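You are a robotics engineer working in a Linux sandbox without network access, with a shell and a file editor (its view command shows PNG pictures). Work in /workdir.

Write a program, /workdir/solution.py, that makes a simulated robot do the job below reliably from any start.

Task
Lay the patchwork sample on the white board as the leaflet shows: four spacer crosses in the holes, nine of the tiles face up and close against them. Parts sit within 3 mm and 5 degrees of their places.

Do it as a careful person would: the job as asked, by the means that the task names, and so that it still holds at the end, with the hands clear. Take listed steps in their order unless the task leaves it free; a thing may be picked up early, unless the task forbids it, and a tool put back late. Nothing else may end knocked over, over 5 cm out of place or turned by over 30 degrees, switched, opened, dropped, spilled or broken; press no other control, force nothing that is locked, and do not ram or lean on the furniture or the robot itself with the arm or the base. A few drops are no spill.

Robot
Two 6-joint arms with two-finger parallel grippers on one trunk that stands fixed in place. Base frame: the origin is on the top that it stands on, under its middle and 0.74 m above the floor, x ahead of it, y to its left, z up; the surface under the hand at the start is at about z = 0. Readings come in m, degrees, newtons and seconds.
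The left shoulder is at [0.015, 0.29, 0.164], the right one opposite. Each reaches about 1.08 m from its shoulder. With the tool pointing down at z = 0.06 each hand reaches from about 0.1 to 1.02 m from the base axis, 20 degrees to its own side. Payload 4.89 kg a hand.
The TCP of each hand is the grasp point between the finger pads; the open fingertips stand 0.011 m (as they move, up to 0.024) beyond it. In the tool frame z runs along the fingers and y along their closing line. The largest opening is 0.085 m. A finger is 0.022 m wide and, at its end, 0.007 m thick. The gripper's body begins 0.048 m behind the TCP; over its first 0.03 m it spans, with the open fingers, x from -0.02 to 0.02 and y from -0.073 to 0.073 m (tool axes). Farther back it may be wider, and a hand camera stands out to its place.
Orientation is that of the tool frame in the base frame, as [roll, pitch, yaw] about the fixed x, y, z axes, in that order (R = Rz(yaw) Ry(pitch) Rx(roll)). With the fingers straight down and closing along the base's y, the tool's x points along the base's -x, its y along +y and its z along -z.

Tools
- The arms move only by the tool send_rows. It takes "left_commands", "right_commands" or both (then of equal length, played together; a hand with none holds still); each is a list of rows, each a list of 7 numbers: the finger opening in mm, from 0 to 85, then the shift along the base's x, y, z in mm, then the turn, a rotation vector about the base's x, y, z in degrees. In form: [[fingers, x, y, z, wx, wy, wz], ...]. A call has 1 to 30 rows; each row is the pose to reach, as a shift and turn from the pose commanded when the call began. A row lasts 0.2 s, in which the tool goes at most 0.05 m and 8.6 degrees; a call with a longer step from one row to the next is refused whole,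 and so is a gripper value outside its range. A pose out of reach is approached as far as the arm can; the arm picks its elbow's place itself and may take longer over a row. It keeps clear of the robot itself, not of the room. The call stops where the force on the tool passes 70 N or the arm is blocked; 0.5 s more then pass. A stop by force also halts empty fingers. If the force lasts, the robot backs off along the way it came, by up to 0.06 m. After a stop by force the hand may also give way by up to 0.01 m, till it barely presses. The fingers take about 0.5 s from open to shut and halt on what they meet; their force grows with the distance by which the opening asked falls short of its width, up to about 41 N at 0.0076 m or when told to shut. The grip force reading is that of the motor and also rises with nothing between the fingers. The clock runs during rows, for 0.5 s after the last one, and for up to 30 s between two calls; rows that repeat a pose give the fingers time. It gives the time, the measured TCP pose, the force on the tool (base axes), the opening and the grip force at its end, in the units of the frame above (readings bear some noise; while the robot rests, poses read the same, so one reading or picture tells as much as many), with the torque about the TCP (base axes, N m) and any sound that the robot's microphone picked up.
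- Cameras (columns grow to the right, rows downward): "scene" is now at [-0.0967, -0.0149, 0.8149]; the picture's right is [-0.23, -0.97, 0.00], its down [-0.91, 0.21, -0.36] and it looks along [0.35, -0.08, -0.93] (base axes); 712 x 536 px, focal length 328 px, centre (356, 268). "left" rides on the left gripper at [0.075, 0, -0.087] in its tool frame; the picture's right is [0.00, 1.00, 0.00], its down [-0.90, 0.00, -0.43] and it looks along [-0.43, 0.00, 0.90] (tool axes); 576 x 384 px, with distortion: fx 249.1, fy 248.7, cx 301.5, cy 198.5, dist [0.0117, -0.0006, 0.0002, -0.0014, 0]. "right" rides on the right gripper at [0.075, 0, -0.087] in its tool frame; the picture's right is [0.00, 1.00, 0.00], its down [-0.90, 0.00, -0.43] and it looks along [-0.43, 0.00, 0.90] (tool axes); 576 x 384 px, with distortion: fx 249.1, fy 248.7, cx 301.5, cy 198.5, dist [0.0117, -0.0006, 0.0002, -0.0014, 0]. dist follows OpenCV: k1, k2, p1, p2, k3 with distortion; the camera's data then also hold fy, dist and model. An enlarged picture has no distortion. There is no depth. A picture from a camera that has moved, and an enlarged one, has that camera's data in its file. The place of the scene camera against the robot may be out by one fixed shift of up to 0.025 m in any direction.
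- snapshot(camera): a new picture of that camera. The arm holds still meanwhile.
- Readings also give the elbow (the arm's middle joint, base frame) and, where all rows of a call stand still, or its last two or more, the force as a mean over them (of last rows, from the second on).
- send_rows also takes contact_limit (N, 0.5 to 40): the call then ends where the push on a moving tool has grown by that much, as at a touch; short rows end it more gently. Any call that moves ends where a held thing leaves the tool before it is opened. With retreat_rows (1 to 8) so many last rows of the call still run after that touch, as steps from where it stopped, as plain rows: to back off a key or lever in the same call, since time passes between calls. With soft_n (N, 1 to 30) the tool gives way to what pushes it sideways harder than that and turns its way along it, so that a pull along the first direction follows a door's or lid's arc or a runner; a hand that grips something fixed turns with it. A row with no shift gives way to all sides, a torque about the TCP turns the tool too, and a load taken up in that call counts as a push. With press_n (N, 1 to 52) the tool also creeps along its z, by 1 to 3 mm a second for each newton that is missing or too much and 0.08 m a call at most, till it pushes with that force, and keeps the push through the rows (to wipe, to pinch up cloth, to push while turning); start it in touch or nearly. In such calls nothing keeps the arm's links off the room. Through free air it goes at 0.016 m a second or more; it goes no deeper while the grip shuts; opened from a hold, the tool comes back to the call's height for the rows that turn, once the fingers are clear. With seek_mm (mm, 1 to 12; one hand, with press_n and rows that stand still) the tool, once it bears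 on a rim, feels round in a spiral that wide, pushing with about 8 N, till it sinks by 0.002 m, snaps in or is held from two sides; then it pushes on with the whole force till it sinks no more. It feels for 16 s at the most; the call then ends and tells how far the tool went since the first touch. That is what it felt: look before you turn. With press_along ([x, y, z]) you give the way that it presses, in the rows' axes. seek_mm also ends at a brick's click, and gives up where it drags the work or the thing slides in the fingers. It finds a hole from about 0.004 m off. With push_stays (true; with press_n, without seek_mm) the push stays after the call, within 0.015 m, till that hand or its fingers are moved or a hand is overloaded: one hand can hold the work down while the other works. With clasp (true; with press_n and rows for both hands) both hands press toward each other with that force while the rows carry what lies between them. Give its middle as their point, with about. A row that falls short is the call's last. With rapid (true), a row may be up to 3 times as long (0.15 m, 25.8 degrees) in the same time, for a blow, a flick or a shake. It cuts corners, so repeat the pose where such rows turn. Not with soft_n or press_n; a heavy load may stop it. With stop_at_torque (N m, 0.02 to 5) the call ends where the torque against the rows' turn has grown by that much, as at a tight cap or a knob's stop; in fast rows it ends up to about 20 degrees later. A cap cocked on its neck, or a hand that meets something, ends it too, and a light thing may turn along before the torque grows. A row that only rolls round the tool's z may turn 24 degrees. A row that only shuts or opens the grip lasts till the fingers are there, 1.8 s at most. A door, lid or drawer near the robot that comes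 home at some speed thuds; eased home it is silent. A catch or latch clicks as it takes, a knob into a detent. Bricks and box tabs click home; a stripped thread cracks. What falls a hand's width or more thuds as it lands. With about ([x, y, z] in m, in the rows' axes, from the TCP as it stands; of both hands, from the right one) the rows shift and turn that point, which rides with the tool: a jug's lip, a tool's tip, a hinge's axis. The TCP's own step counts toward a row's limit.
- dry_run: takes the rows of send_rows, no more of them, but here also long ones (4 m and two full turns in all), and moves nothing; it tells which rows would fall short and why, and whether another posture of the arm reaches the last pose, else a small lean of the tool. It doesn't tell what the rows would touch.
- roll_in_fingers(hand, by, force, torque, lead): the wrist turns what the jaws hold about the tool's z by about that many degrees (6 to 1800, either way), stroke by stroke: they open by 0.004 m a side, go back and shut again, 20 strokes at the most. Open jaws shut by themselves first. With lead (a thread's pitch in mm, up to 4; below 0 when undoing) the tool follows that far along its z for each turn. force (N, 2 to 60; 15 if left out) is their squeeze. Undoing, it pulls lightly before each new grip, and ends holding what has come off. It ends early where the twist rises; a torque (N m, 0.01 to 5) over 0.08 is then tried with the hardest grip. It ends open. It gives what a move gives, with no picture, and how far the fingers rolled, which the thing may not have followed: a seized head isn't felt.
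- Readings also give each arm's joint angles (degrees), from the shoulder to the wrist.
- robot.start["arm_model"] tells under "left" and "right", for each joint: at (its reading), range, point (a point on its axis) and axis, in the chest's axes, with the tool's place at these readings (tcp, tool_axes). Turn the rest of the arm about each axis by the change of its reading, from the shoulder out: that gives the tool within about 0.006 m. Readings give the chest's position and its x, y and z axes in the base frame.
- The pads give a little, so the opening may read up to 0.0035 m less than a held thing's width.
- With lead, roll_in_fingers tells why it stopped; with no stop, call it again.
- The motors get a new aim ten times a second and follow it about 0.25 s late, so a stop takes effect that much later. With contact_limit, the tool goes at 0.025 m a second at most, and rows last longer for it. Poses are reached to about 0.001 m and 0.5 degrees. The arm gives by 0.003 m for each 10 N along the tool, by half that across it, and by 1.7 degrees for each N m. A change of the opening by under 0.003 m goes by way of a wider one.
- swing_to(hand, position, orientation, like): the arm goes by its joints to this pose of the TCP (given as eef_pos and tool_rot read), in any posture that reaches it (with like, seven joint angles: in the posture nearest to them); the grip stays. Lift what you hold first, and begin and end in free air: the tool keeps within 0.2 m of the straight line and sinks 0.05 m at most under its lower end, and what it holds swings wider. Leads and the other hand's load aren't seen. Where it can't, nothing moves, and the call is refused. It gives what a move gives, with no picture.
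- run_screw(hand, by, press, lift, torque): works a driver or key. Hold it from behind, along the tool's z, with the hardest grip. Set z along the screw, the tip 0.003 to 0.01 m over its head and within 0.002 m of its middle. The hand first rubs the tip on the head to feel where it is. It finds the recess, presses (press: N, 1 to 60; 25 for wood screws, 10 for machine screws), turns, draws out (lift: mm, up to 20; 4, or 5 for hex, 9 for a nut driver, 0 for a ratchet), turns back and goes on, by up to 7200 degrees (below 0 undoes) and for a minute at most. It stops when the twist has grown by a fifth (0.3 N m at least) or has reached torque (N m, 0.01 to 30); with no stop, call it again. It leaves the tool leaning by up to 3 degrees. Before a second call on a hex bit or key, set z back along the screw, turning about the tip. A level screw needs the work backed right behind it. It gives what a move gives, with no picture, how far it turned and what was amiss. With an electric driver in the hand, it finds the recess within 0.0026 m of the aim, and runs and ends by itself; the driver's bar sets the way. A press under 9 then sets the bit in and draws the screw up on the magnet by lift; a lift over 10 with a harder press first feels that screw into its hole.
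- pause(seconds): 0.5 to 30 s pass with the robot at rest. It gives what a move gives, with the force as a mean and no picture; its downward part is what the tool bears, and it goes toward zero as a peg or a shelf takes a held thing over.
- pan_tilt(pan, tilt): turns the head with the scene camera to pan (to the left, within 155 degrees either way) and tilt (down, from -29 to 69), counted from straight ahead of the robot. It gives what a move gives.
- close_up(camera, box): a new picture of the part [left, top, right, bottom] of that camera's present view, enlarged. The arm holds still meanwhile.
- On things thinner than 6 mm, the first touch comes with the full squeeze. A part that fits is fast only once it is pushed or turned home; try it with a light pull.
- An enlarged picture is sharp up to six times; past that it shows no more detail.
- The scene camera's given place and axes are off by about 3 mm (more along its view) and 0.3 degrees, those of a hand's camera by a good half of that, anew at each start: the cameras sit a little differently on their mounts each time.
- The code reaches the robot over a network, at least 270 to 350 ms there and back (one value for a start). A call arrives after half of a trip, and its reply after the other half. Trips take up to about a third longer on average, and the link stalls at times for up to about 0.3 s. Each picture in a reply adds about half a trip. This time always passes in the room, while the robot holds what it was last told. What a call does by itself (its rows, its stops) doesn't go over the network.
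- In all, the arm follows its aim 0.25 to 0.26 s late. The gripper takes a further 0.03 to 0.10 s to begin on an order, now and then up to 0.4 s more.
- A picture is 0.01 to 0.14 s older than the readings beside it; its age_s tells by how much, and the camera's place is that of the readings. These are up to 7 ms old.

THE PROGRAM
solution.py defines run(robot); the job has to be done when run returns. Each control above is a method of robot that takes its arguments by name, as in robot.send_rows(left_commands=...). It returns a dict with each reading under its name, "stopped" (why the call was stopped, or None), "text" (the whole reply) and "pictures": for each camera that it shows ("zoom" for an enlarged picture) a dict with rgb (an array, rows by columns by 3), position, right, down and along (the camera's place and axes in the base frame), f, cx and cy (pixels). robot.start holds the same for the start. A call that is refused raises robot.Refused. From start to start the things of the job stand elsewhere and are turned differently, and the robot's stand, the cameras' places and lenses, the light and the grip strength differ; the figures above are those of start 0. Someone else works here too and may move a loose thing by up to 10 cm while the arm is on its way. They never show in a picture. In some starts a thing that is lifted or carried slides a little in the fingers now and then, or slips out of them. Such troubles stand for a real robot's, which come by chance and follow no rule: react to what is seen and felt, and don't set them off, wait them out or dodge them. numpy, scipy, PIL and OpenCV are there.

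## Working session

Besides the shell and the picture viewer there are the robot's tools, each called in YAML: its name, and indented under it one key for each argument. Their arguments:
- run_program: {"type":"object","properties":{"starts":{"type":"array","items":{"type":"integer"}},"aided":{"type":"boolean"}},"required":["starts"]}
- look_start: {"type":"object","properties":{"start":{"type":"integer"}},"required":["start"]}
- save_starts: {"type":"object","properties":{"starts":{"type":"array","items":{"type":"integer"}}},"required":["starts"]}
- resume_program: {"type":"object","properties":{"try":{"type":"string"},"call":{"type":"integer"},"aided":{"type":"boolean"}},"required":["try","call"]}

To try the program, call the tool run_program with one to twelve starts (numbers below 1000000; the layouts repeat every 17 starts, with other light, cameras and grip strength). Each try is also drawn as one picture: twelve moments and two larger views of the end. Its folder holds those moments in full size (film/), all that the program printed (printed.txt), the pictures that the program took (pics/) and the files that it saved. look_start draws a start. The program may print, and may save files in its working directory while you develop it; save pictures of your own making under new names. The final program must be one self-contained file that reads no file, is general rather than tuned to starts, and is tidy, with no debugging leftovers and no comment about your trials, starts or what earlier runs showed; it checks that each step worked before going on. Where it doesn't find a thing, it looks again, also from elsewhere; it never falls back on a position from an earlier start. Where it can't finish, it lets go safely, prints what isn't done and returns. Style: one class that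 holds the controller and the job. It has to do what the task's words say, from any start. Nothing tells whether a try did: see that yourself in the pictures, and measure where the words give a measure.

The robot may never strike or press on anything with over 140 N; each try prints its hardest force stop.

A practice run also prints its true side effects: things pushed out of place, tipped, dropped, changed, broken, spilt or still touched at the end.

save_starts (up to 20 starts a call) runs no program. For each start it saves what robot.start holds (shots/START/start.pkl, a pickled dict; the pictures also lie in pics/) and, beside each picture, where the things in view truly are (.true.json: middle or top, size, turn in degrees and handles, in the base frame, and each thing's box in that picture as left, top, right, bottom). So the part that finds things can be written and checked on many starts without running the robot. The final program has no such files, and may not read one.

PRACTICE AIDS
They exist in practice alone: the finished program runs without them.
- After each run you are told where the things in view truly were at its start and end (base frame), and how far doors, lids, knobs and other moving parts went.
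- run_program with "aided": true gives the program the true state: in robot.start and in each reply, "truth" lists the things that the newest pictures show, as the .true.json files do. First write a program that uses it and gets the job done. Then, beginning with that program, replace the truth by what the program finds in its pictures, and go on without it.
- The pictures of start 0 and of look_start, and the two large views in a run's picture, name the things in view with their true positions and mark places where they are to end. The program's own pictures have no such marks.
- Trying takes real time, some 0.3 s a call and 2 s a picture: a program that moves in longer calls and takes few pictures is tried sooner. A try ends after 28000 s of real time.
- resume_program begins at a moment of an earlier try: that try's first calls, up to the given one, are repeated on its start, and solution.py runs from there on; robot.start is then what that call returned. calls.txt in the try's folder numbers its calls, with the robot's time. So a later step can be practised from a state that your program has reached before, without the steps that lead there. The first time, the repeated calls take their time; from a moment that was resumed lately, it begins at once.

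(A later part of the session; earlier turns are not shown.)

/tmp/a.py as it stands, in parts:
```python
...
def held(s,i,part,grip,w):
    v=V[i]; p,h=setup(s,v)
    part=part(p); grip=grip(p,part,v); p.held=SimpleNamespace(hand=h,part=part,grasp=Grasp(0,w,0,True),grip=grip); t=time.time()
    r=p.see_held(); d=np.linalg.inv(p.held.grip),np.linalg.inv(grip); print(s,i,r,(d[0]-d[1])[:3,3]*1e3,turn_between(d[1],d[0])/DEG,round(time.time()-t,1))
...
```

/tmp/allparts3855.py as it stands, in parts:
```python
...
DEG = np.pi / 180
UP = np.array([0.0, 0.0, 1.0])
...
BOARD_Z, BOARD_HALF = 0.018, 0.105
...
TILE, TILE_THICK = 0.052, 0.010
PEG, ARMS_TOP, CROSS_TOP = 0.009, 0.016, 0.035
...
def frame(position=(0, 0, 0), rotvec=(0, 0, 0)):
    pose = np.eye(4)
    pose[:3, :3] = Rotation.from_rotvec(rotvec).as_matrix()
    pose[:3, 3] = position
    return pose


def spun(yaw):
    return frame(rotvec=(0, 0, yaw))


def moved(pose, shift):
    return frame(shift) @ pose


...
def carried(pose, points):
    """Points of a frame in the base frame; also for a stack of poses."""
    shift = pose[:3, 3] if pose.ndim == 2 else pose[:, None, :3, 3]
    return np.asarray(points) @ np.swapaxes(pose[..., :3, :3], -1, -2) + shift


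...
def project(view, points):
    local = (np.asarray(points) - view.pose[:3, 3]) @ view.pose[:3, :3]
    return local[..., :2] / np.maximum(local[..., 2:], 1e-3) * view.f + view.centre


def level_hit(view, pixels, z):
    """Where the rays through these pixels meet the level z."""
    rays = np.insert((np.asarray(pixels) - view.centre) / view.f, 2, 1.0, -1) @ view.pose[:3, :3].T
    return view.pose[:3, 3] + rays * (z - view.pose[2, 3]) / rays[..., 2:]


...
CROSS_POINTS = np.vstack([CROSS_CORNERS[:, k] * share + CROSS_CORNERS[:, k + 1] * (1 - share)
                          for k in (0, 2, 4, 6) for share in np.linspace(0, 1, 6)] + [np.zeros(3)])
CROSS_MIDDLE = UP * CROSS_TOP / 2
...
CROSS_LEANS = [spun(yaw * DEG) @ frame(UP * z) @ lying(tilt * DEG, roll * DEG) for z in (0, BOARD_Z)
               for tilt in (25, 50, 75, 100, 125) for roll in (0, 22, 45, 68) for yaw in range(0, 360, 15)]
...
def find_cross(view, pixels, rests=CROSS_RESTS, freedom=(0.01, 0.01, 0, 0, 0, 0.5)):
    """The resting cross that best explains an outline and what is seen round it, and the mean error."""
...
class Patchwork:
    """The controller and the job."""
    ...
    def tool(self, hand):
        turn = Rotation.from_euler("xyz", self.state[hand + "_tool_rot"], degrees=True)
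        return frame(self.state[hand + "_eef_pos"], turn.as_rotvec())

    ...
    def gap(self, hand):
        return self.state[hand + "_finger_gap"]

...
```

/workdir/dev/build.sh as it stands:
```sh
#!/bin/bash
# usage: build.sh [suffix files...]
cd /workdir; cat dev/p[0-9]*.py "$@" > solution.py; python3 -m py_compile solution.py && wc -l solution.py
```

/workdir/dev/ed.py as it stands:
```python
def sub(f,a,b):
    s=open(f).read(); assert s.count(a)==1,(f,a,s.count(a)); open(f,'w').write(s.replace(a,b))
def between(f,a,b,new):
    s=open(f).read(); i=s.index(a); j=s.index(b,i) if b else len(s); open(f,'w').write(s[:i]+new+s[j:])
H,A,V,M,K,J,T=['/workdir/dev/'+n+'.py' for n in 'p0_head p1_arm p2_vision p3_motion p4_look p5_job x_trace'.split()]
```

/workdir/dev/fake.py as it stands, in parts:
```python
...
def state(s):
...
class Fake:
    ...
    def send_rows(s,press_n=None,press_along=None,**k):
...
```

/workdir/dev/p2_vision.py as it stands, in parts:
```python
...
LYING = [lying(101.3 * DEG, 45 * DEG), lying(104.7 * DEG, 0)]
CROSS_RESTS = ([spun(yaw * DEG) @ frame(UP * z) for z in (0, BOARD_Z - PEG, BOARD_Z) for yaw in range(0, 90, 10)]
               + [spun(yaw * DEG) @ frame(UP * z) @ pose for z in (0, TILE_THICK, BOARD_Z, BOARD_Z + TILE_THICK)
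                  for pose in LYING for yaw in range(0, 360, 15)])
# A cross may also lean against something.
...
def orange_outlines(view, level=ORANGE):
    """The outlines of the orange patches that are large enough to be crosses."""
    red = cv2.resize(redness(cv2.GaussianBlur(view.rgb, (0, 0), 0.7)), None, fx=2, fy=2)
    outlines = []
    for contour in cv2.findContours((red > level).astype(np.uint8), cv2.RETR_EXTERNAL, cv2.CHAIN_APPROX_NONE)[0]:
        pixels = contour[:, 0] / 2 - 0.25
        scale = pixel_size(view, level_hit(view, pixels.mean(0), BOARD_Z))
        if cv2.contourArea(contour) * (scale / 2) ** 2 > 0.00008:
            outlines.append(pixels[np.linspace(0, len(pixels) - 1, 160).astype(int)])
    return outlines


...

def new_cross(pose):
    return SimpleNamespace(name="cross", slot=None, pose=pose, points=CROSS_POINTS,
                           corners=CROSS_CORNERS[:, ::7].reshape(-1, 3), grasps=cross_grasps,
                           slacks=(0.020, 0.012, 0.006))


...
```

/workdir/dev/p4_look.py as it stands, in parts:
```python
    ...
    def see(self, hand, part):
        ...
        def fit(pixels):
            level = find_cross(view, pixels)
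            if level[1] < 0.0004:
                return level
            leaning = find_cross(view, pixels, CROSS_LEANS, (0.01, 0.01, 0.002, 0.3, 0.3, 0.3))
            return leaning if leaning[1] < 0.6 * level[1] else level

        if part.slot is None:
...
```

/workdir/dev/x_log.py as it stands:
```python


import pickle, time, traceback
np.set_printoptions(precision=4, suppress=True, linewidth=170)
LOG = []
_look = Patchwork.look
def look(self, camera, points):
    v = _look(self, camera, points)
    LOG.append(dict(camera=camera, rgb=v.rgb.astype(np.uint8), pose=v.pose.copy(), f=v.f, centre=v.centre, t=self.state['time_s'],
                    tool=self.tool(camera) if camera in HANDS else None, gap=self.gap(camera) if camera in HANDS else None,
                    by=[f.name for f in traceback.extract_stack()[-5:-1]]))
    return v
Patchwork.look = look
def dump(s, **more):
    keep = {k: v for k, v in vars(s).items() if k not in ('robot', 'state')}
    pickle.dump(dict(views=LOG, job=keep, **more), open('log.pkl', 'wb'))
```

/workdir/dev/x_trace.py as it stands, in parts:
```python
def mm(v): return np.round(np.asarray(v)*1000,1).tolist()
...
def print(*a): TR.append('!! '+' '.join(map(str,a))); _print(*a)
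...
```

View /workdir/view/a.png

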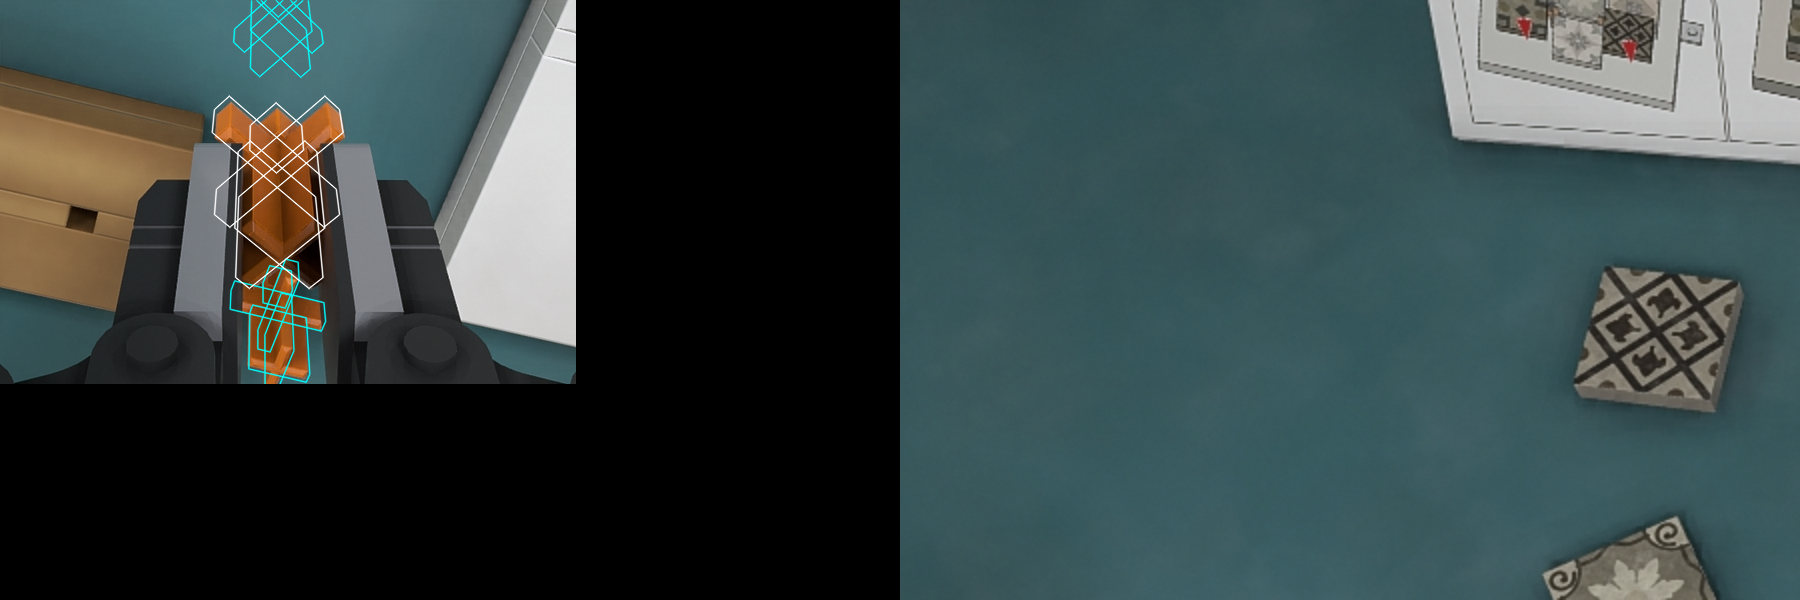

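```bash
cd /workdir/dev; cat > /tmp/e.py <<'E'
from ed import *
sub(V,'''            outlines.append(pixels[np.linspace(0, len(pixels) - 1, 160).astype(int)])''',
'''            count = max(160, int(len(pixels) * scale / 2 / 0.0006))
            outlines.append(pixels[np.linspace(0, len(pixels) - 1, count).astype(int)])''')
sub(K,'''            leaning = find_cross(view, pixels, CROSS_LEANS, (0.01, 0.01, 0.002, 0.3, 0.3, 0.3))
            return leaning if leaning[1] < 0.6 * level[1] else level
''','''            cross, error = find_cross(view, pixels, CROSS_LEANS, (0.01, 0.01, 0.002, 0.3, 0.3, 0.3))
            return (set_down(view, cross), error) if error < 0.6 * level[1] else level
''')
sub(V,'''def new_cross(pose):''','''def set_down(view, cross):
    """A cross moved along the line of sight onto the nearest of the levels that can bear it."""
    middle = carried(cross, CROSS_MIDDLE)
    drop = min(np.array(LEVELS) - carried(cross, CROSS_POINTS)[:, 2].min(), key=abs)
    return moved(cross, level_hit(view, project(view, middle), middle[2] + drop) - middle)


def new_cross(pose):''')
sub(V,'''CROSS_RESTS = ([spun(yaw * DEG) @ frame(UP * z) for z in (0, BOARD_Z - PEG, BOARD_Z) for yaw in range(0, 90, 10)]
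               + [spun(yaw * DEG) @ frame(UP * z) @ pose for z in (0, TILE_THICK, BOARD_Z, BOARD_Z + TILE_THICK)
                  for pose in LYING for yaw in range(0, 360, 15)])''','''LEVELS = (0, TILE_THICK, BOARD_Z, BOARD_Z + TILE_THICK)
CROSS_RESTS = ([spun(yaw * DEG) @ frame(UP * z) for z in (0, BOARD_Z - PEG, BOARD_Z) for yaw in range(0, 90, 10)]
               + [spun(yaw * DEG) @ frame(UP * z) @ pose for z in LEVELS for pose in LYING for yaw in range(0, 360, 15)])''')
E
PYTHONPATH=. python3 /tmp/e.py; cd ..; OMP_NUM_THREADS=1 python3 /tmp/a.py
```

```text
55 [0.1974 0.0216 0.0128] [ 0.7533 -0.3228  0.5731] -5.637851296924623e-18 3.6
56 [0.1973 0.0217 0.0128] [ 0.755  -0.3246  0.5697] -6.938893903907228e-18 3.3
57 [0.1976 0.0217 0.0128] [ 0.7529 -0.3239  0.5729] 5.204170427930421e-18 3.4
58 [0.1972 0.0215 0.0128] [ 0.7547 -0.323   0.571 ] 1.3877787807814457e-17 3.5
44 [ 0.248  -0.39    0.0092] [ 0.8151 -0.5452 -0.1959] 6.938893903907228e-18 2.6
5 25 True [-0.6915  0.1958 -0.3645] [0.0749 0.2924 0.3079] 0.1
14 41 False [0.5092 0.1217 3.4693] [-0.0783  2.7585 -0.2508] 0.3
8
9 1.328827142715454 [[ 0.3708 -0.9287  0.      0.1002]
 [ 0.9287  0.3708  0.      0.0163]
 [ 0.      0.      1.      0.01  ]
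 [ 0.      0.      0.      1.    ]]
```

```bash
cd /workdir; cat > dev/x_drop.py <<'E'

RNG=np.random.default_rng()
COUNT=[None]; P_DROP=0.25
_rise=Patchwork.rise
def rise(s,hand,*a):
    _rise(s,hand,*a)
    COUNT[0]=int(RNG.integers(0,3)) if s.held and RNG.random()<P_DROP else None
Patchwork.rise=rise
_send=Patchwork.send
def send(s,hand,poses,**k):
    if s.held and COUNT[0] is not None:
        COUNT[0]-=1
        if COUNT[0]<0:
            COUNT[0]=None
            _send(s,hand,poses[:int(RNG.integers(1,len(poses)+1))],**k)
            g=s.opening[hand]*1000; w=s.gap(hand)*1000+5
            at=s.tool(hand)@np.linalg.inv(s.held.grip)
            s.state.update(s.robot.send_rows(**{hand+'_commands':[[w,0,0,0,0,0,0]]*5+[[g,0,0,0,0,0,0]]*4}))
            print(f"INJECTED drop of {s.held.part.name} at {mm(carried(np.linalg.inv(s.board),at[:3,3]))}")
            s.state['stopped']='dropped'
            return False
    return _send(s,hand,poses,**k)
Patchwork.send=send
E
sed -i 's/^def print(\*a): TR.append(.!! .+. ..join(map(str,a))); _print(\*a)/def print(*a): TR.append("!! "+" ".join(map(str,a))); "Not done" in str(a[0]) and _print(*a)/' dev/x_trace.py; grep -n '^def print' dev/x_trace.py; dev/build.sh dev/x_log.py dev/x_trace.py dev/x_drop.py; df -h /workdir | tail -1
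```

```text
14:def print(*a): TR.append("!! "+" ".join(map(str,a))); "Not done" in str(a[0]) and _print(*a)
1537 solution.py
/dev/vda        252G  3.5G   78G   5% /
```

run_program:
  starts: [6,7,10,13,17,18,19,20,25,26,29,32]

```text
start 6: the program ran to its end; ended at 1191 s after 597 calls; force stops 0; side effects: none; picture: runs/015_start6/film.png
truly, at the start (base frame, m): spacer cross middle [0.47, -0.054, 0.018], turned 26.0 degrees; spacer cross middle [0.482, -0.166, 0.018], turned -18.0 degrees; spacer cross middle [0.462, -0.321, 0.018], turned 14.0 degrees; spacer cross middle [0.47, -0.373, 0.018], turned -99.0 degrees; daisy tile middle [0.337, 0.313, 0.005], turned -92.0 degrees; trellis tile middle [0.308, -0.205, 0.005], turned -114.0 degrees; star tile middle [0.218, 0.379, 0.005], turned 33.0 degrees; wheel tile middle [0.102, -0.247, 0.005], turned -45.0 degrees; diamond tile middle [0.47, 0.141, 0.005], turned -10.0 degrees; chequered tile middle [0.205, 0.185, 0.005], turned -138.0 degrees; petal tile middle [0.222, -0.163, 0.005], turned 27.0 degrees; square pattern tile middle [0.295, -0.344, 0.005], turned 140.0 degrees; lattice tile middle [0.444, 0.272, 0.005], turned -114.0 degrees; pattern card middle [0.625, -0.248, 0.111], turned -94.0 degrees; spacer stand middle [0.42, -0.26, 0.009], turned -90.0 degrees; leaflet middle [0.632, 0.138, 0.133], turned -89.0 degrees
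truly, at the end (base frame, m): spacer cross middle [0.348, 0.028, 0.027], turned 0.0 degrees; spacer cross middle [0.292, 0.028, 0.027], turned 0.0 degrees; spacer cross middle [0.348, -0.028, 0.027], turned 90.0 degrees; spacer cross middle [0.292, -0.028, 0.027], turned 0.0 degrees; daisy tile middle [0.321, 0.0, 0.023], turned -90.0 degrees; trellis tile middle [0.376, 0.0, 0.023], turned -180.0 degrees; star tile middle [0.263, 0.0, 0.023], turned -90.0 degrees; wheel tile middle [0.32, 0.056, 0.023], turned 0.0 degrees; diamond tile middle [0.32, -0.056, 0.023], turned -90.0 degrees; chequered tile middle [0.376, 0.057, 0.023], turned 90.0 degrees; petal tile middle [0.376, -0.056, 0.023], turned 0.0 degrees; square pattern tile middle [0.263, 0.056, 0.023], turned -180.0 degrees; lattice tile middle [0.265, -0.056, 0.023], turned 180.0 degrees

start 7: the program ran to its end; ended at 1588 s after 778 calls; force stops 0; side effects: none; picture: runs/015_start7/film.png
truly, at the start (base frame, m): spacer cross middle [0.434, -0.145, 0.018], turned 29.0 degrees; spacer cross middle [0.426, -0.26, 0.027], turned -74.0 degrees; spacer cross middle [0.438, -0.304, 0.027], turned -74.0 degrees; spacer cross middle [0.294, -0.422, 0.018], turned 81.0 degrees; daisy tile middle [0.348, 0.368, 0.005], turned 89.0 degrees; trellis tile middle [0.322, -0.176, 0.005], turned -97.0 degrees; star tile middle [0.25, 0.412, 0.005], turned 98.0 degrees; wheel tile middle [0.127, -0.264, 0.005], turned -37.0 degrees; diamond tile middle [0.47, 0.161, 0.005], turned 5.0 degrees; chequered tile middle [0.12, 0.144, 0.005], turned -63.0 degrees; petal tile middle [0.226, -0.183, 0.005], turned 93.0 degrees; square pattern tile middle [0.24, -0.281, 0.005], turned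 44.0 degrees; lattice tile middle [0.419, 0.25, 0.005], turned -23.0 degrees; pattern card middle [0.623, -0.262, 0.111], turned -107.0 degrees; leaflet middle [0.629, 0.19, 0.133], turned -90.0 degrees; spacer stand middle [0.432, -0.282, 0.009], turned -74.0 degrees
truly, at the end (base frame, m): spacer cross middle [0.292, 0.028, 0.027], turned 90.0 degrees; spacer cross middle [0.348, -0.028, 0.027], turned 0.0 degrees; spacer cross middle [0.292, -0.028, 0.027], turned 0.0 degrees; daisy tile middle [0.32, 0.0, 0.023], turned -180.0 degrees; trellis tile middle [0.376, 0.0, 0.023], turned -90.0 degrees; star tile middle [0.263, 0.0, 0.023], turned 90.0 degrees; wheel tile middle [0.32, 0.056, 0.023], turned 0.0 degrees; diamond tile middle [0.32, -0.057, 0.023], turned -90.0 degrees; chequered tile middle [0.377, 0.056, 0.023], turned -90.0 degrees; petal tile middle [0.376, -0.055, 0.023], turned 90.0 degrees; square pattern tile middle [0.265, 0.056, 0.023], turned 90.0 degrees; lattice tile middle [0.264, -0.056, 0.023], turned -90.0 degrees

start 10: the program ran to its end; ended at 1305 s after 625 calls; force stops 0; side effects: none; picture: runs/015_start10/film.png
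truly, at the start (base frame, m): spacer cross middle [0.467, 0.009, 0.018], turned -155.0 degrees; spacer cross middle [0.446, -0.112, 0.018], turned -177.0 degrees; spacer cross middle [0.483, -0.259, 0.018], turned -118.0 degrees; spacer cross middle [0.3, -0.344, 0.018], turned 106.0 degrees; daisy tile middle [0.362, 0.304, 0.005], turned 75.0 degrees; trellis tile middle [0.284, -0.167, 0.005], turned -62.0 degrees; star tile middle [0.089, 0.221, 0.005], turned -121.0 degrees; wheel tile middle [0.187, -0.263, 0.005], turned -37.0 degrees; diamond tile middle [0.427, 0.185, 0.005], turned 36.0 degrees; chequered tile middle [0.114, 0.052, 0.005], turned -68.0 degrees; petal tile middle [0.139, -0.073, 0.005], turned -27.0 degrees; square pattern tile middle [0.325, -0.258, 0.005], turned 14.0 degrees; lattice tile middle [0.445, 0.275, 0.005], turned -169.0 degrees; pattern card middle [0.629, -0.209, 0.111], turned -101.0 degrees; leaflet middle [0.608, 0.188, 0.133], turned -90.0 degrees; spacer stand middle [0.42, -0.26, 0.009], turned -90.0 degrees
truly, at the end (base frame, m): spacer cross middle [0.348, 0.028, 0.027], turned -180.0 degrees; spacer cross middle [0.292, 0.028, 0.027], turned 180.0 degrees; spacer cross middle [0.292, -0.028, 0.027], turned -90.0 degrees; spacer cross middle [0.348, -0.028, 0.027], turned 180.0 degrees; daisy tile middle [0.32, 0.0, 0.023], turned 0.0 degrees; trellis tile middle [0.376, 0.0, 0.023], turned 0.0 degrees; star tile middle [0.264, 0.0, 0.023], turned 180.0 degrees; wheel tile middle [0.32, 0.056, 0.023], turned 1.0 degrees; diamond tile middle [0.32, -0.056, 0.023], turned 0.0 degrees; chequered tile middle [0.375, 0.055, 0.023], turned -90.0 degrees; petal tile middle [0.375, -0.055, 0.023], turned 180.0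 degrees; square pattern tile middle [0.265, 0.056, 0.023], turned 90.0 degrees; lattice tile middle [0.264, -0.056, 0.023], turned 90.0 degrees

start 13: the program ran to its end; ended at 1425 s after 707 calls; force stops 0; side effects: none; picture: runs/015_start13/film.png
truly, at the start (base frame, m): spacer cross middle [0.479, -0.105, 0.018], turned 41.0 degrees; spacer cross middle [0.462, -0.223, 0.027], turned -93.0 degrees; spacer cross middle [0.384, -0.263, 0.018], turned 167.0 degrees; spacer cross middle [0.306, -0.325, 0.018], turned -166.0 degrees; daisy tile middle [0.33, 0.271, 0.005], turned -70.0 degrees; trellis tile middle [0.316, -0.187, 0.005], turned 114.0 degrees; star tile middle [0.237, 0.367, 0.005], turned -91.0 degrees; wheel tile middle [0.178, -0.309, 0.005], turned -39.0 degrees; diamond tile middle [0.483, 0.148, 0.005], turned -92.0 degrees; chequered tile middle [0.172, 0.099, 0.005], turned -21.0 degrees; petal tile middle [0.194, -0.153, 0.005], turned -55.0 degrees; square pattern tile middle [0.297, -0.417, 0.005], turned 161.0 degrees; lattice tile middle [0.47, 0.27, 0.005], turned 92.0 degrees; pattern card middle [0.598, -0.262, 0.111], turned -96.0 degrees; spacer stand middle [0.461, -0.246, 0.009], turned -93.0 degrees; leaflet middle [0.63, 0.143, 0.133], turned -92.0 degrees
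truly, at the end (base frame, m): spacer cross middle [0.348, 0.028, 0.027], turned -90.0 degrees; spacer cross middle [0.292, 0.028, 0.027], turned 0.0 degrees; spacer cross middle [0.348, -0.028, 0.027], turned 179.0 degrees; spacer cross middle [0.292, -0.028, 0.027], turned -90.0 degrees; daisy tile middle [0.32, 0.0, 0.023], turned -90.0 degrees; trellis tile middle [0.376, 0.0, 0.023], turned 0.0 degrees; star tile middle [0.264, 0.0, 0.023], turned 180.0 degrees; wheel tile middle [0.32, 0.056, 0.023], turned -180.0 degrees; diamond tile middle [0.32, -0.056, 0.023], turned 1.0 degrees; chequered tile middle [0.376, 0.055, 0.023], turned -90.0 degrees; petal tile middle [0.375, -0.056, 0.023], turned -90.0 degrees; square pattern tile middle [0.264, 0.055, 0.023], turned -180.0 degrees; lattice tile middle [0.263, -0.055, 0.023], turned -90.0 degrees

start 17: the program ran to its end; ended at 1520 s after 724 calls; force stops 0; side effects: none; picture: runs/015_start17/film.png
truly, at the start (base frame, m): spacer cross middle [0.417, -0.238, 0.018], turned -27.0 degrees; spacer cross middle [0.45, -0.354, 0.027], turned -86.0 degrees; spacer cross middle [0.452, -0.399, 0.027], turned -86.0 degrees; spacer cross middle [0.35, -0.385, 0.018], turned 10.0 degrees; daisy tile middle [0.306, 0.268, 0.005], turned -77.0 degrees; trellis tile middle [0.281, -0.304, 0.005], turned 172.0 degrees; star tile middle [0.129, 0.28, 0.005], turned 76.0 degrees; wheel tile middle [0.104, -0.307, 0.005], turned -69.0 degrees; diamond tile middle [0.42, 0.073, 0.005], turned -85.0 degrees; chequered tile middle [0.115, -0.076, 0.005], turned -140.0 degrees; petal tile middle [0.192, -0.268, 0.005], turned 136.0 degrees; lattice tile middle [0.429, 0.202, 0.005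], turned 65.0 degrees; leaflet middle [0.6, 0.088, 0.133], turned -94.0 degrees; pattern card middle [0.62, -0.301, 0.111], turned -69.0 degrees; striped tile middle [0.34, 0.08, 0.005], turned -90.0 degrees; spacer stand middle [0.451, -0.376, 0.009], turned -86.0 degrees
truly, at the end (base frame, m): spacer cross middle [0.348, -0.128, 0.027], turned 90.0 degrees; spacer cross middle [0.348, -0.072, 0.027], turned 0.0 degrees; spacer cross middle [0.292, -0.072, 0.027], turned 0.0 degrees; spacer cross middle [0.292, -0.128, 0.027], turned 90.0 degrees; daisy tile middle [0.32, -0.1, 0.023], turned -180.0 degrees; trellis tile middle [0.377, -0.101, 0.023], turned -90.0 degrees; star tile middle [0.264, -0.1, 0.023], turned 180.0 degrees; wheel tile middle [0.32, -0.044, 0.023], turned -90.0 degrees; diamond tile middle [0.32, -0.156, 0.023], turned -90.0 degrees; chequered tile middle [0.377, -0.045, 0.023], turned 90.0 degrees; petal tile middle [0.375, -0.156, 0.023], turned 90.0 degrees; square pattern tile middle [0.265, -0.045, 0.023], turned 0.0 degrees; lattice tile middle [0.265, -0.156, 0.023], turned 0.0 degrees

start 18: the program ran to its end; ended at 843 s after 358 calls; force stops 0; side effects: none; picture: runs/015_start18/film.png
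truly, at the start (base frame, m): spacer cross middle [0.36, -0.224, 0.018], turned -143.0 degrees; spacer cross middle [0.374, -0.277, 0.018], turned -125.0 degrees; spacer cross middle [0.282, -0.369, 0.018], turned 140.0 degrees; daisy tile middle [0.329, 0.241, 0.005], turned -100.0 degrees; trellis tile middle [0.295, -0.231, 0.005], turned -74.0 degrees; star tile middle [0.06, 0.15, 0.005], turned 135.0 degrees; wheel tile middle [0.06, -0.244, 0.005], turned 144.0 degrees; diamond tile middle [0.418, 0.141, 0.005], turned 77.0 degrees; chequered tile middle [0.168, 0.088, 0.005], turned -19.0 degrees; petal tile middle [0.12, -0.069, 0.005], turned -76.0 degrees; lattice tile middle [0.428, 0.217, 0.005], turned -88.0 degrees; pattern card middle [0.565, -0.371, 0.111], turned -86.0 degrees; leaflet middle [0.577, 0.074, 0.133], turned -87.0 degrees; spacer stand middle [0.42, -0.31, 0.009], turned -90.0 degrees; striped tile middle [0.34, 0.13, 0.005], turned -90.0 degrees
truly, at the end (base frame, m): spacer cross middle [0.298, 0.074, 0.01], turned -123.0 degrees; spacer cross middle [0.348, -0.078, 0.027], turned -90.0 degrees; spacer cross middle [0.292, -0.022, 0.027], turned 180.0 degrees; spacer cross middle [0.292, -0.078, 0.027], turned -90.0 degrees; daisy tile middle [0.329, 0.241, 0.005], turned -100.0 degrees; trellis tile middle [0.295, -0.231, 0.005], turned -74.0 degrees; star tile middle [0.06, 0.15, 0.005], turned 135.0 degrees; wheel tile middle [0.06, -0.244, 0.005], turned 144.0 degrees; diamond tile middle [0.418, 0.141, 0.005], turned 77.0 degrees; chequered tile middle [0.168, 0.088, 0.005], turned -19.0 degrees; petal tile middle [0.12, -0.069, 0.005], turned -76.0 degrees; square pattern tile middle [0.179, -0.4, 0.005], turned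 3.0 degrees; lattice tile middle [0.428, 0.217, 0.005], turned -88.0 degrees; striped tile middle [0.34, 0.13, 0.005], turned -90.0 degrees; cube pattern tile middle [0.25, 0.22, 0.005], turned -90.0 degrees; leaflet middle [0.577, 0.074, 0.133], turned -87.0 degrees
Not done: the far left cross, the middle tile, the far tile, the left tile, the right tile, the near tile, the far left tile, the far right tile, the near left tile, the near right tile

start 19: the program ran to its end; ended at 1418 s after 674 calls; force stops 0; side effects: none; picture: runs/015_start19/film.png
truly, at the start (base frame, m): spacer cross middle [0.429, -0.045, 0.018], turned 2.0 degrees; spacer cross middle [0.207, -0.127, 0.018], turned -81.0 degrees; spacer cross middle [0.297, -0.23, 0.018], turned -43.0 degrees; spacer cross middle [0.419, -0.304, 0.027], turned -81.0 degrees; daisy tile middle [0.318, 0.327, 0.005], turned -90.0 degrees; trellis tile middle [0.275, -0.154, 0.005], turned -84.0 degrees; star tile middle [0.355, 0.435, 0.005], turned 154.0 degrees; wheel tile middle [0.136, -0.197, 0.005], turned 82.0 degrees; diamond tile middle [0.372, 0.209, 0.005], turned -110.0 degrees; chequered tile middle [0.018, 0.118, 0.005], turned 113.0 degrees; petal tile middle [0.1, 0.017, 0.005], turned -22.0 degrees; square pattern tile middle [0.227, -0.236, 0.005], turned -134.0 degrees; lattice tile middle [0.396, 0.308, 0.005], turned 140.0 degrees; pattern card middle [0.572, -0.225, 0.111], turned -103.0 degrees; leaflet middle [0.586, 0.233, 0.133], turned -97.0 degrees; spacer stand middle [0.408, -0.237, 0.009], turned -81.0 degrees
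truly, at the end (base frame, m): spacer cross middle [0.242, 0.078, 0.027], turned 0.0 degrees; spacer cross middle [0.298, 0.022, 0.027], turned -90.0 degrees; spacer cross middle [0.242, 0.022, 0.027], turned 0.0 degrees; spacer cross middle [0.298, 0.078, 0.027], turned 0.0 degrees; daisy tile middle [0.27, 0.05, 0.023], turned -90.0 degrees; trellis tile middle [0.326, 0.05, 0.023], turned 0.0 degrees; star tile middle [0.215, 0.051, 0.023], turned 90.0 degrees; wheel tile middle [0.27, 0.106, 0.023], turned 90.0 degrees; diamond tile middle [0.27, -0.006, 0.023], turned -90.0 degrees; chequered tile middle [0.325, 0.105, 0.023], turned -90.0 degrees; petal tile middle [0.325, -0.006, 0.023], turned 90.0 degrees; square pattern tile middle [0.213, 0.106, 0.023], turned -90.0 degrees; lattice tile middle [0.214, -0.006, 0.023], turned 90.0 degrees

start 20: the program ran to its end; ended at 1698 s after 717 calls; force stops 0; side effects: none; picture: runs/015_start20/film.png
truly, at the start (base frame, m): spacer cross middle [0.487, -0.234, 0.018], turned -92.0 degrees; spacer cross middle [0.352, -0.222, 0.009], turned -126.0 degrees; spacer cross middle [0.353, -0.27, 0.009], turned -80.0 degrees; spacer cross middle [0.42, -0.328, 0.027], turned -90.0 degrees; daisy tile middle [0.369, 0.257, 0.005], turned -87.0 degrees; trellis tile middle [0.301, -0.202, 0.005], turned -74.0 degrees; star tile middle [0.274, 0.415, 0.005], turned -102.0 degrees; wheel tile middle [0.088, -0.15, 0.005], turned -69.0 degrees; diamond tile middle [0.415, 0.162, 0.005], turned 19.0 degrees; chequered tile middle [0.256, 0.184, 0.005], turned 78.0 degrees; petal tile middle [0.193, -0.16, 0.005], turned 65.0 degrees; square pattern tile middle [0.27, -0.319, 0.005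], turned -104.0 degrees; lattice tile middle [0.396, 0.356, 0.005], turned -60.0 degrees; pattern card middle [0.614, -0.283, 0.111], turned -81.0 degrees; leaflet middle [0.608, 0.146, 0.133], turned -93.0 degrees; spacer stand middle [0.42, -0.26, 0.009], turned -90.0 degrees
truly, at the end (base frame, m): spacer cross middle [0.292, -0.028, 0.027], turned 0.0 degrees; daisy tile middle [0.32, 0.0, 0.023], turned -90.0 degrees; trellis tile middle [0.376, 0.0, 0.023], turned -180.0 degrees; star tile middle [0.274, 0.415, 0.005], turned -102.0 degrees; wheel tile middle [0.303, 0.053, 0.036], turned 76.0 degrees; diamond tile middle [0.415, 0.162, 0.005], turned 19.0 degrees; chequered tile middle [0.256, 0.184, 0.005], turned 78.0 degrees; petal tile middle [0.193, -0.16, 0.005], turned 65.0 degrees; square pattern tile middle [0.27, -0.319, 0.005], turned -104.0 degrees; lattice tile middle [0.396, 0.356, 0.005], turned -60.0 degrees; striped tile middle [0.34, 0.18, 0.005], turned -90.0 degrees; cube pattern tile middle [0.25, 0.27, 0.005], turned -90.0 degrees; leaflet middle [0.608, 0.146, 0.133], turned -93.0 degrees
Not done: the left tile, the right tile, the near tile, the far left tile, the far right tile, the near left tile, the near right tile

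start 25: the program ran to its end; ended at 1437 s after 534 calls; force stops 0; side effects: none; picture: runs/015_start25/film.png
truly, at the start (base frame, m): spacer cross middle [0.369, -0.249, 0.018], turned 82.0 degrees; spacer cross middle [0.342, -0.346, 0.018], turned 7.0 degrees; spacer cross middle [0.481, -0.403, 0.009], turned 80.0 degrees; spacer cross middle [0.453, -0.467, 0.018], turned -176.0 degrees; daisy tile middle [0.369, 0.248, 0.005], turned -165.0 degrees; trellis tile middle [0.319, -0.289, 0.005], turned -93.0 degrees; star tile middle [0.254, 0.363, 0.005], turned -72.0 degrees; wheel tile middle [0.179, -0.387, 0.005], turned 72.0 degrees; diamond tile middle [0.484, 0.005, 0.005], turned -75.0 degrees; chequered tile middle [0.222, 0.076, 0.005], turned -44.0 degrees; petal tile middle [0.127, -0.204, 0.005], turned 109.0 degrees; square pattern tile middle [0.337, -0.476, 0.005], turned -73.0 degrees; lattice tile middle [0.485, 0.155, 0.005], turned -35.0 degrees; leaflet middle [0.646, 0.055, 0.133], turned -88.0 degrees; pattern card middle [0.582, -0.368, 0.111], turned -89.0 degrees; spacer stand middle [0.438, -0.342, 0.009], turned -100.0 degrees
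truly, at the end (base frame, m): spacer cross middle [0.337, -0.114, 0.036], turned 180.0 degrees; spacer cross middle [0.292, -0.128, 0.027], turned 90.0 degrees; spacer cross middle [0.348, -0.072, 0.027], turned 91.0 degrees; spacer cross middle [0.348, -0.128, 0.027], turned 88.0 degrees; daisy tile middle [0.303, -0.078, 0.023], turned 65.0 degrees; trellis tile middle [0.319, -0.289, 0.005], turned -93.0 degrees; star tile middle [0.254, 0.363, 0.005], turned -72.0 degrees; wheel tile middle [0.179, -0.387, 0.005], turned 72.0 degrees; diamond tile middle [0.484, 0.005, 0.005], turned -75.0 degrees; chequered tile middle [0.222, 0.076, 0.005], turned -44.0 degrees; petal tile middle [0.127, -0.204, 0.005], turned 109.0 degrees; square pattern tile middle [0.337, -0.476, 0.005], turned -73.0 degrees; lattice tile middle [0.485, 0.155, 0.005], turned -35.0 degrees; striped tile middle [0.34, 0.08, 0.005], turned -90.0 degrees; spacer stand middle [0.438, -0.342, 0.009], turned -100.0 degrees; pattern card middle [0.582, -0.368, 0.111], turned -89.0 degrees
Not done: the near left cross, the middle tile, the far tile, the left tile, the right tile, the near tile, the far left tile, the far right tile, the near left tile, the near right tile

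start 26: the program ran to its end; ended at 1359 s after 666 calls; force stops 0; side effects: none; picture: runs/015_start26/film.png
truly, at the start (base frame, m): spacer cross middle [0.399, -0.118, 0.011], turned -89.0 degrees; spacer cross middle [0.422, -0.185, 0.018], turned -171.0 degrees; spacer cross middle [0.359, -0.251, 0.018], turned 172.0 degrees; spacer cross middle [0.481, -0.191, 0.027], turned -90.0 degrees; daisy tile middle [0.428, 0.299, 0.005], turned -94.0 degrees; trellis tile middle [0.309, -0.127, 0.005], turned 58.0 degrees; star tile middle [0.201, 0.4, 0.005], turned -108.0 degrees; wheel tile middle [0.2, -0.251, 0.005], turned 169.0 degrees; diamond tile middle [0.422, 0.215, 0.005], turned -77.0 degrees; chequered tile middle [0.229, 0.241, 0.005], turned 55.0 degrees; petal tile middle [0.157, -0.037, 0.005], turned 143.0 degrees; square pattern tile middle [0.279, -0.255, 0.005], turned -99.0 degrees; lattice tile middle [0.349, 0.416, 0.005], turned 93.0 degrees; cube pattern tile middle [0.25, 0.32, 0.005], turned -90.0 degrees; striped tile middle [0.34, 0.23, 0.005], turned -90.0 degrees; spacer stand middle [0.481, -0.123, 0.009], turned -90.0 degrees
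truly, at the end (base frame, m): spacer cross middle [0.348, 0.078, 0.027], turned -90.0 degrees; spacer cross middle [0.348, 0.022, 0.027], turned -180.0 degrees; spacer cross middle [0.292, 0.022, 0.027], turned 180.0 degrees; spacer cross middle [0.292, 0.078, 0.027], turned -90.0 degrees; daisy tile middle [0.32, 0.05, 0.023], turned -90.0 degrees; trellis tile middle [0.376, 0.05, 0.023], turned 90.0 degrees; star tile middle [0.264, 0.05, 0.023], turned 90.0 degrees; wheel tile middle [0.32, 0.106, 0.023], turned -90.0 degrees; diamond tile middle [0.32, -0.007, 0.023], turned -90.0 degrees; chequered tile middle [0.375, 0.105, 0.023], turned 90.0 degrees; petal tile middle [0.377, -0.006, 0.023], turned 90.0 degrees; square pattern tile middle [0.265, 0.107, 0.023], turned -90.0 degrees; lattice tile middle [0.264, -0.007, 0.023], turned 0.0 degrees

start 29: the program ran to its end; ended at 876 s after 366 calls; force stops 0; side effects: none; picture: runs/015_start29/film.png
truly, at the start (base frame, m): spacer cross middle [0.376, -0.198, 0.011], turned 105.0 degrees; spacer cross middle [0.27, -0.156, 0.018], turned -37.0 degrees; spacer cross middle [0.302, -0.372, 0.018], turned 9.0 degrees; spacer cross middle [0.41, -0.445, 0.018], turned 55.0 degrees; daisy tile middle [0.361, 0.3, 0.005], turned -74.0 degrees; trellis tile middle [0.328, -0.198, 0.005], turned -86.0 degrees; star tile middle [0.177, 0.342, 0.005], turned 103.0 degrees; wheel tile middle [0.075, -0.251, 0.005], turned -71.0 degrees; diamond tile middle [0.427, 0.184, 0.005], turned 149.0 degrees; chequered tile middle [0.211, 0.188, 0.005], turned 29.0 degrees; petal tile middle [0.143, -0.066, 0.005], turned -103.0 degrees; square pattern tile middle [0.298, -0.285, 0.005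], turned -94.0 degrees; lattice tile middle [0.452, 0.294, 0.005], turned -129.0 degrees; pattern card middle [0.644, -0.258, 0.111], turned -90.0 degrees; spacer stand middle [0.463, -0.269, 0.009], turned -77.0 degrees; leaflet middle [0.631, 0.122, 0.133], turned -98.0 degrees
truly, at the end (base frame, m): spacer cross middle [0.261, 0.186, 0.009], turned 9.0 degrees; spacer cross middle [0.292, 0.028, 0.027], turned 0.0 degrees; spacer cross middle [0.292, -0.028, 0.027], turned 88.0 degrees; spacer cross middle [0.348, -0.028, 0.027], turned 90.0 degrees; daisy tile middle [0.361, 0.3, 0.005], turned -74.0 degrees; trellis tile middle [0.328, -0.198, 0.005], turned -86.0 degrees; star tile middle [0.177, 0.342, 0.005], turned 103.0 degrees; wheel tile middle [0.075, -0.251, 0.005], turned -71.0 degrees; diamond tile middle [0.427, 0.184, 0.005], turned 149.0 degrees; chequered tile middle [0.211, 0.188, 0.005], turned 29.0 degrees; petal tile middle [0.143, -0.066, 0.005], turned -103.0 degrees; square pattern tile middle [0.298, -0.285, 0.005], turned -94.0 degrees; lattice tile middle [0.452, 0.294, 0.005], turned -129.0 degrees; striped tile middle [0.34, 0.18, 0.005], turned -90.0 degrees; cube pattern tile middle [0.25, 0.27, 0.005], turned -90.0 degrees; leaflet middle [0.631, 0.122, 0.133], turned -98.0 degrees
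Not done: the far left cross, the middle tile, the far tile, the left tile, the right tile, the near tile, the far left tile, the far right tile, the near left tile, the near right tile

start 32: the program ran to its end; ended at 763 s after 296 calls; force stops 0; side effects: none; picture: runs/015_start32/film.png
truly, at the start (base frame, m): spacer cross middle [0.442, -0.208, 0.018], turned -104.0 degrees; spacer cross middle [0.449, -0.321, 0.009], turned 70.0 degrees; spacer cross middle [0.318, -0.374, 0.018], turned 124.0 degrees; spacer cross middle [0.298, -0.458, 0.018], turned 175.0 degrees; daisy tile middle [0.274, 0.175, 0.005], turned -88.0 degrees; trellis tile middle [0.274, -0.281, 0.005], turned -150.0 degrees; star tile middle [0.091, 0.23, 0.005], turned 159.0 degrees; wheel tile middle [0.046, -0.287, 0.005], turned -71.0 degrees; diamond tile middle [0.375, 0.091, 0.005], turned 100.0 degrees; chequered tile middle [0.125, 0.109, 0.005], turned 73.0 degrees; petal tile middle [0.174, -0.268, 0.005], turned 34.0 degrees; square pattern tile middle [0.214, -0.385, 0.005], turned 141.0 degrees; lattice tile middle [0.373, 0.192, 0.005], turned -49.0 degrees; leaflet middle [0.552, 0.09, 0.133], turned -88.0 degrees
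truly, at the end (base frame, m): spacer cross middle [0.242, -0.128, 0.027], turned 180.0 degrees; spacer cross middle [0.272, -0.141, 0.027], turned -68.0 degrees; spacer cross middle [0.262, -0.099, 0.027], turned 127.0 degrees; spacer cross middle [0.29, -0.148, 0.027], turned -29.0 degrees; daisy tile middle [0.274, 0.175, 0.005], turned -88.0 degrees; trellis tile middle [0.274, -0.281, 0.005], turned -150.0 degrees; star tile middle [0.091, 0.23, 0.005], turned 159.0 degrees; wheel tile middle [0.046, -0.287, 0.005], turned -71.0 degrees; diamond tile middle [0.375, 0.091, 0.005], turned 100.0 degrees; chequered tile middle [0.125, 0.109, 0.005], turned 73.0 degrees; petal tile middle [0.174, -0.268, 0.005], turned 34.0 degrees; square pattern tile middle [0.214, -0.385, 0.005], turned 141.0 degrees; lattice tile middle [0.373, 0.192, 0.005], turned -49.0 degrees; striped tile middle [0.29, 0.08, 0.005], turned -90.0 degrees; spacer stand middle [0.37, -0.36, 0.009], turned -90.0 degrees; leaflet middle [0.552, 0.09, 0.133], turned -88.0 degrees
Not done: the far left cross, the far right cross, the near left cross, the middle tile, the far tile, the left tile, the right tile, the near tile, the far left tile, the far right tile, the near left tile, the near right tile
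```

```bash
cd /workdir; for s in 6 7 10 13 17 18 19 20 25 26 29 32; do echo == $s; grep '!!' runs/015_start$s/trace.txt | cut -c4-150 | sed 's/Trouble with //; s/; the commanded.*//' | uniq -c | cut -c6-; done
```

```text
== 6
 1 INJECTED drop of cross at [28.0, 27.4, 11.6]
 1 the far left cross: the right hand was stopped on its way down: dropped.
 1 INJECTED drop of far tile at [56.5, 0.4, 54.2]
 1 the far tile: the left arm did not get through: dropped.
== 7
 1 INJECTED drop of cross at [27.0, 28.3, 10.9]
 1 the far left cross: the right hand was stopped on its way down: dropped.
 1 the far left cross: the left arm did not get through: stopped in row 8 (left hand): the held thing left the tool
 1 INJECTED drop of cross at [-76.2, -58.5, 61.7]
 1 the far left cross: the right arm did not get through: dropped.
 1 INJECTED drop of middle tile at [16.9, 243.9, 54.2]
 1 the middle tile: the left arm did not get through: dropped.
 1 INJECTED drop of right tile at [-0.0, -56.2, 46.3]
 1 the right tile: the left hand was stopped on its way down: dropped.
 1 the near tile: the right arm did not get through: stopped in row 5 (right hand): the held thing left the tool
 1 INJECTED drop of near tile at [-73.8, 262.0, 54.1]
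 1 the near tile: the right arm did not get through: dropped.
 1 INJECTED drop of far right tile at [71.6, -57.7, 55.6]
 1 the far right tile: the right hand was stopped on its way down: dropped.
 1 the near left tile: the near left tile is not where it was.
 1 INJECTED drop of near right tile at [-56.2, -72.2, 47.7]
 1 the near right tile: the left hand was stopped on its way down: dropped.
== 10
 1 INJECTED drop of cross at [-28.5, 27.5, 45.0]
 1 the far left cross: the right hand was stopped on its way down: dropped.
 1 INJECTED drop of left tile at [-110.1, -206.6, 55.2]
 1 the left tile: the left arm did not get through: dropped.
 1 INJECTED drop of left tile at [-0.2, 56.0, 54.9]
 1 the left tile: the left hand was stopped on its way down: dropped.
 1 the far left tile: the fingers are 40 mm apart and do not hold the far left tile.
== 13
 1 INJECTED drop of cross at [28.3, -28.6, 10.8]
 1 the far left cross: the right hand was stopped on its way down: dropped.
 1 INJECTED drop of cross at [-29.4, 28.4, 15.5]
 1 the far left cross: the right hand was stopped on its way down: dropped.
 1 INJECTED drop of cross at [29.3, 28.7, 46.2]
 1 the far left cross: the right hand was stopped on its way down: dropped.
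 1 INJECTED drop of cross at [-27.9, 28.6, 46.3]
 1 the far left cross: the left arm did not get through: dropped.
 1 INJECTED drop of far tile at [2.4, -164.3, 52.6]
 1 the far tile: the left arm did not get through: dropped.
 1 INJECTED drop of right tile at [0.8, -56.4, 54.3]
 1 the right tile: the right hand was stopped on its way down: dropped.
 1 INJECTED drop of near left tile at [-57.5, 72.2, 47.5]
 1 the near left tile: the right hand was stopped on its way down: dropped.
 1 INJECTED drop of near right tile at [-57.4, -71.7, 56.3]
 1 the near right tile: the left hand was stopped on its way down: dropped.
== 17
 1 the far left cross: the fingers are 0 mm apart and do not hold the cross.
 1 INJECTED drop of cross at [28.1, -28.5, 55.7]
 1 the far left cross: the right arm did not get through: dropped.
 1 INJECTED drop of far left tile at [-135.7, 36.3, 56.0]
 1 the far left tile: the right arm did not get through: dropped.
 1 INJECTED drop of near left tile at [-72.0, 56.5, 48.6]
 1 the near left tile: the left hand was stopped on its way down: dropped.
 1 INJECTED drop of near right tile at [74.7, 237.9, 54.4]
 1 the near right tile: the right arm did not get through: dropped.
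== 18
 1 INJECTED drop of cross at [-22.4, 9.9, 44.2]
 1 the far left cross: the right arm did not get through: dropped.
 1 INJECTED drop of cross at [-28.6, 22.3, 46.2]
 1 the far left cross: the left arm did not get through: dropped.
 1 the far left cross: the left arm did not get through: stopped in row 16 (left hand): the held thing left the tool
 1 INJECTED drop of cross at [-134.4, 258.2, 18.2]
 1 the far left cross: the left hand was stopped on its way up: dropped.
 1 the far left cross: the cross has slid too far in the fingers.
 1 INJECTED drop of cross at [-22.7, 50.2, 59.4]
 1 the far left cross: the left arm did not get through: dropped.
 1 Not done: the far left cross, the middle tile, the far tile, the left tile, the right tile, the near tile, the far left tile, the far right tile, t
== 19
 1 the far left cross: the fingers are 0 mm apart and do not hold the cross.
 1 the far left cross: the cross has slid too far in the fingers.
 1 INJECTED drop of cross at [68.3, -101.0, 47.4]
 1 the far left cross: the right arm did not get through: dropped.
 1 INJECTED drop of middle tile at [-0.5, -0.4, 46.6]
 1 the middle tile: the left hand was stopped on its way down: dropped.
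 1 INJECTED drop of far tile at [41.1, -61.2, 56.3]
 1 the far tile: the right arm did not get through: dropped.
 1 INJECTED drop of near tile at [-56.3, -1.0, 47.1]
 1 the near tile: the left hand was stopped on its way down: dropped.
 1 INJECTED drop of near right tile at [-71.6, -56.1, 51.6]
 1 the near right tile: the left hand was stopped on its way down: dropped.
== 20
 2 the far left cross: the cross has slid too far in the fingers.
 1 the far left cross: the cross does not sit in the fingers as expected.
 1 INJECTED drop of cross at [33.0, -165.8, 51.3]
 1 the far left cross: the left arm did not get through: dropped.
 1 the far left cross: the cross has slid too far in the fingers.
 1 INJECTED drop of left tile at [-7.9, 49.6, 54.6]
 1 the left tile: the left arm did not get through: dropped.
 5 the left tile: the left tile is not seen.
 1 Not done: the left tile, the right tile, the near tile, the far left tile, the far right tile, the near left tile, the near right tile
== 25
 1 INJECTED drop of cross at [28.2, -28.4, 25.5]
 1 the far left cross: the right hand was stopped on its way down: dropped.
 1 INJECTED drop of cross at [-72.7, 71.8, 59.3]
 1 the far left cross: the left arm did not get through: dropped.
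 1 the far left cross: the right arm did not get through: stopped in row 6 (right hand): the held thing left the tool
 1 the middle tile: the left arm did not get through: stopped in row 16 (left hand): the held thing left the tool
 1 the near left cross: no hand gets at the cross.
 5 the near left cross: there is no room for the fingers at the cross.
 1 Not done: the near left cross, the middle tile, the far tile, the left tile, the right tile, the near tile, the far left tile, the far right tile, 
== 26
 1 INJECTED drop of cross at [-28.7, -27.8, 35.6]
 1 the far left cross: the right hand was stopped on its way down: dropped.
 1 the far left cross: the fingers are 0 mm apart and do not hold the cross.
 1 the far left tile: the left hand was stopped on its way up: stopped in row 7 (left hand): the held thing left the tool
 1 the far right tile: the right arm did not get through: stopped in row 11 (right hand): the held thing left the tool
 1 the near left tile: the near left tile does not sit in the fingers as expected.
== 29
 1 INJECTED drop of cross at [-33.8, -46.7, 40.8]
 1 the far left cross: the right arm did not get through: dropped.
 1 INJECTED drop of cross at [-45.8, -111.7, 46.6]
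 1 the far left cross: the right arm did not get through: dropped.
 1 INJECTED drop of cross at [27.5, 27.6, 57.1]
 1 the far left cross: the left arm did not get through: dropped.
 2 the far left cross: the left arm did not get through: it fell short.
 1 INJECTED drop of cross at [-78.4, 53.0, 58.9]
 1 the far left cross: the left arm did not get through: dropped.
 1 Not done: the far left cross, the middle tile, the far tile, the left tile, the right tile, the near tile, the far left tile, the far right tile, t
== 32
 1 the far left cross: the right arm did not get through: stopped in row 7 (right hand): the held thing left the tool
 1 INJECTED drop of cross at [-29.1, -28.7, 12.4]
 1 the far left cross: the right hand was stopped on its way down: dropped.
 1 the far left cross: the fingers are 0 mm apart and do not hold the cross.
 1 the far left cross: the cross has slid too far in the fingers.
 1 the far left cross: the cross is not where it was.
 1 the far left cross: the cross does not sit in the fingers as expected.
 1 INJECTED drop of cross at [1.8, -41.9, 61.1]
 1 Not done: the far left cross, the far right cross, the near left cross, the middle tile, the far tile, the left tile, the right tile, the near tile
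```

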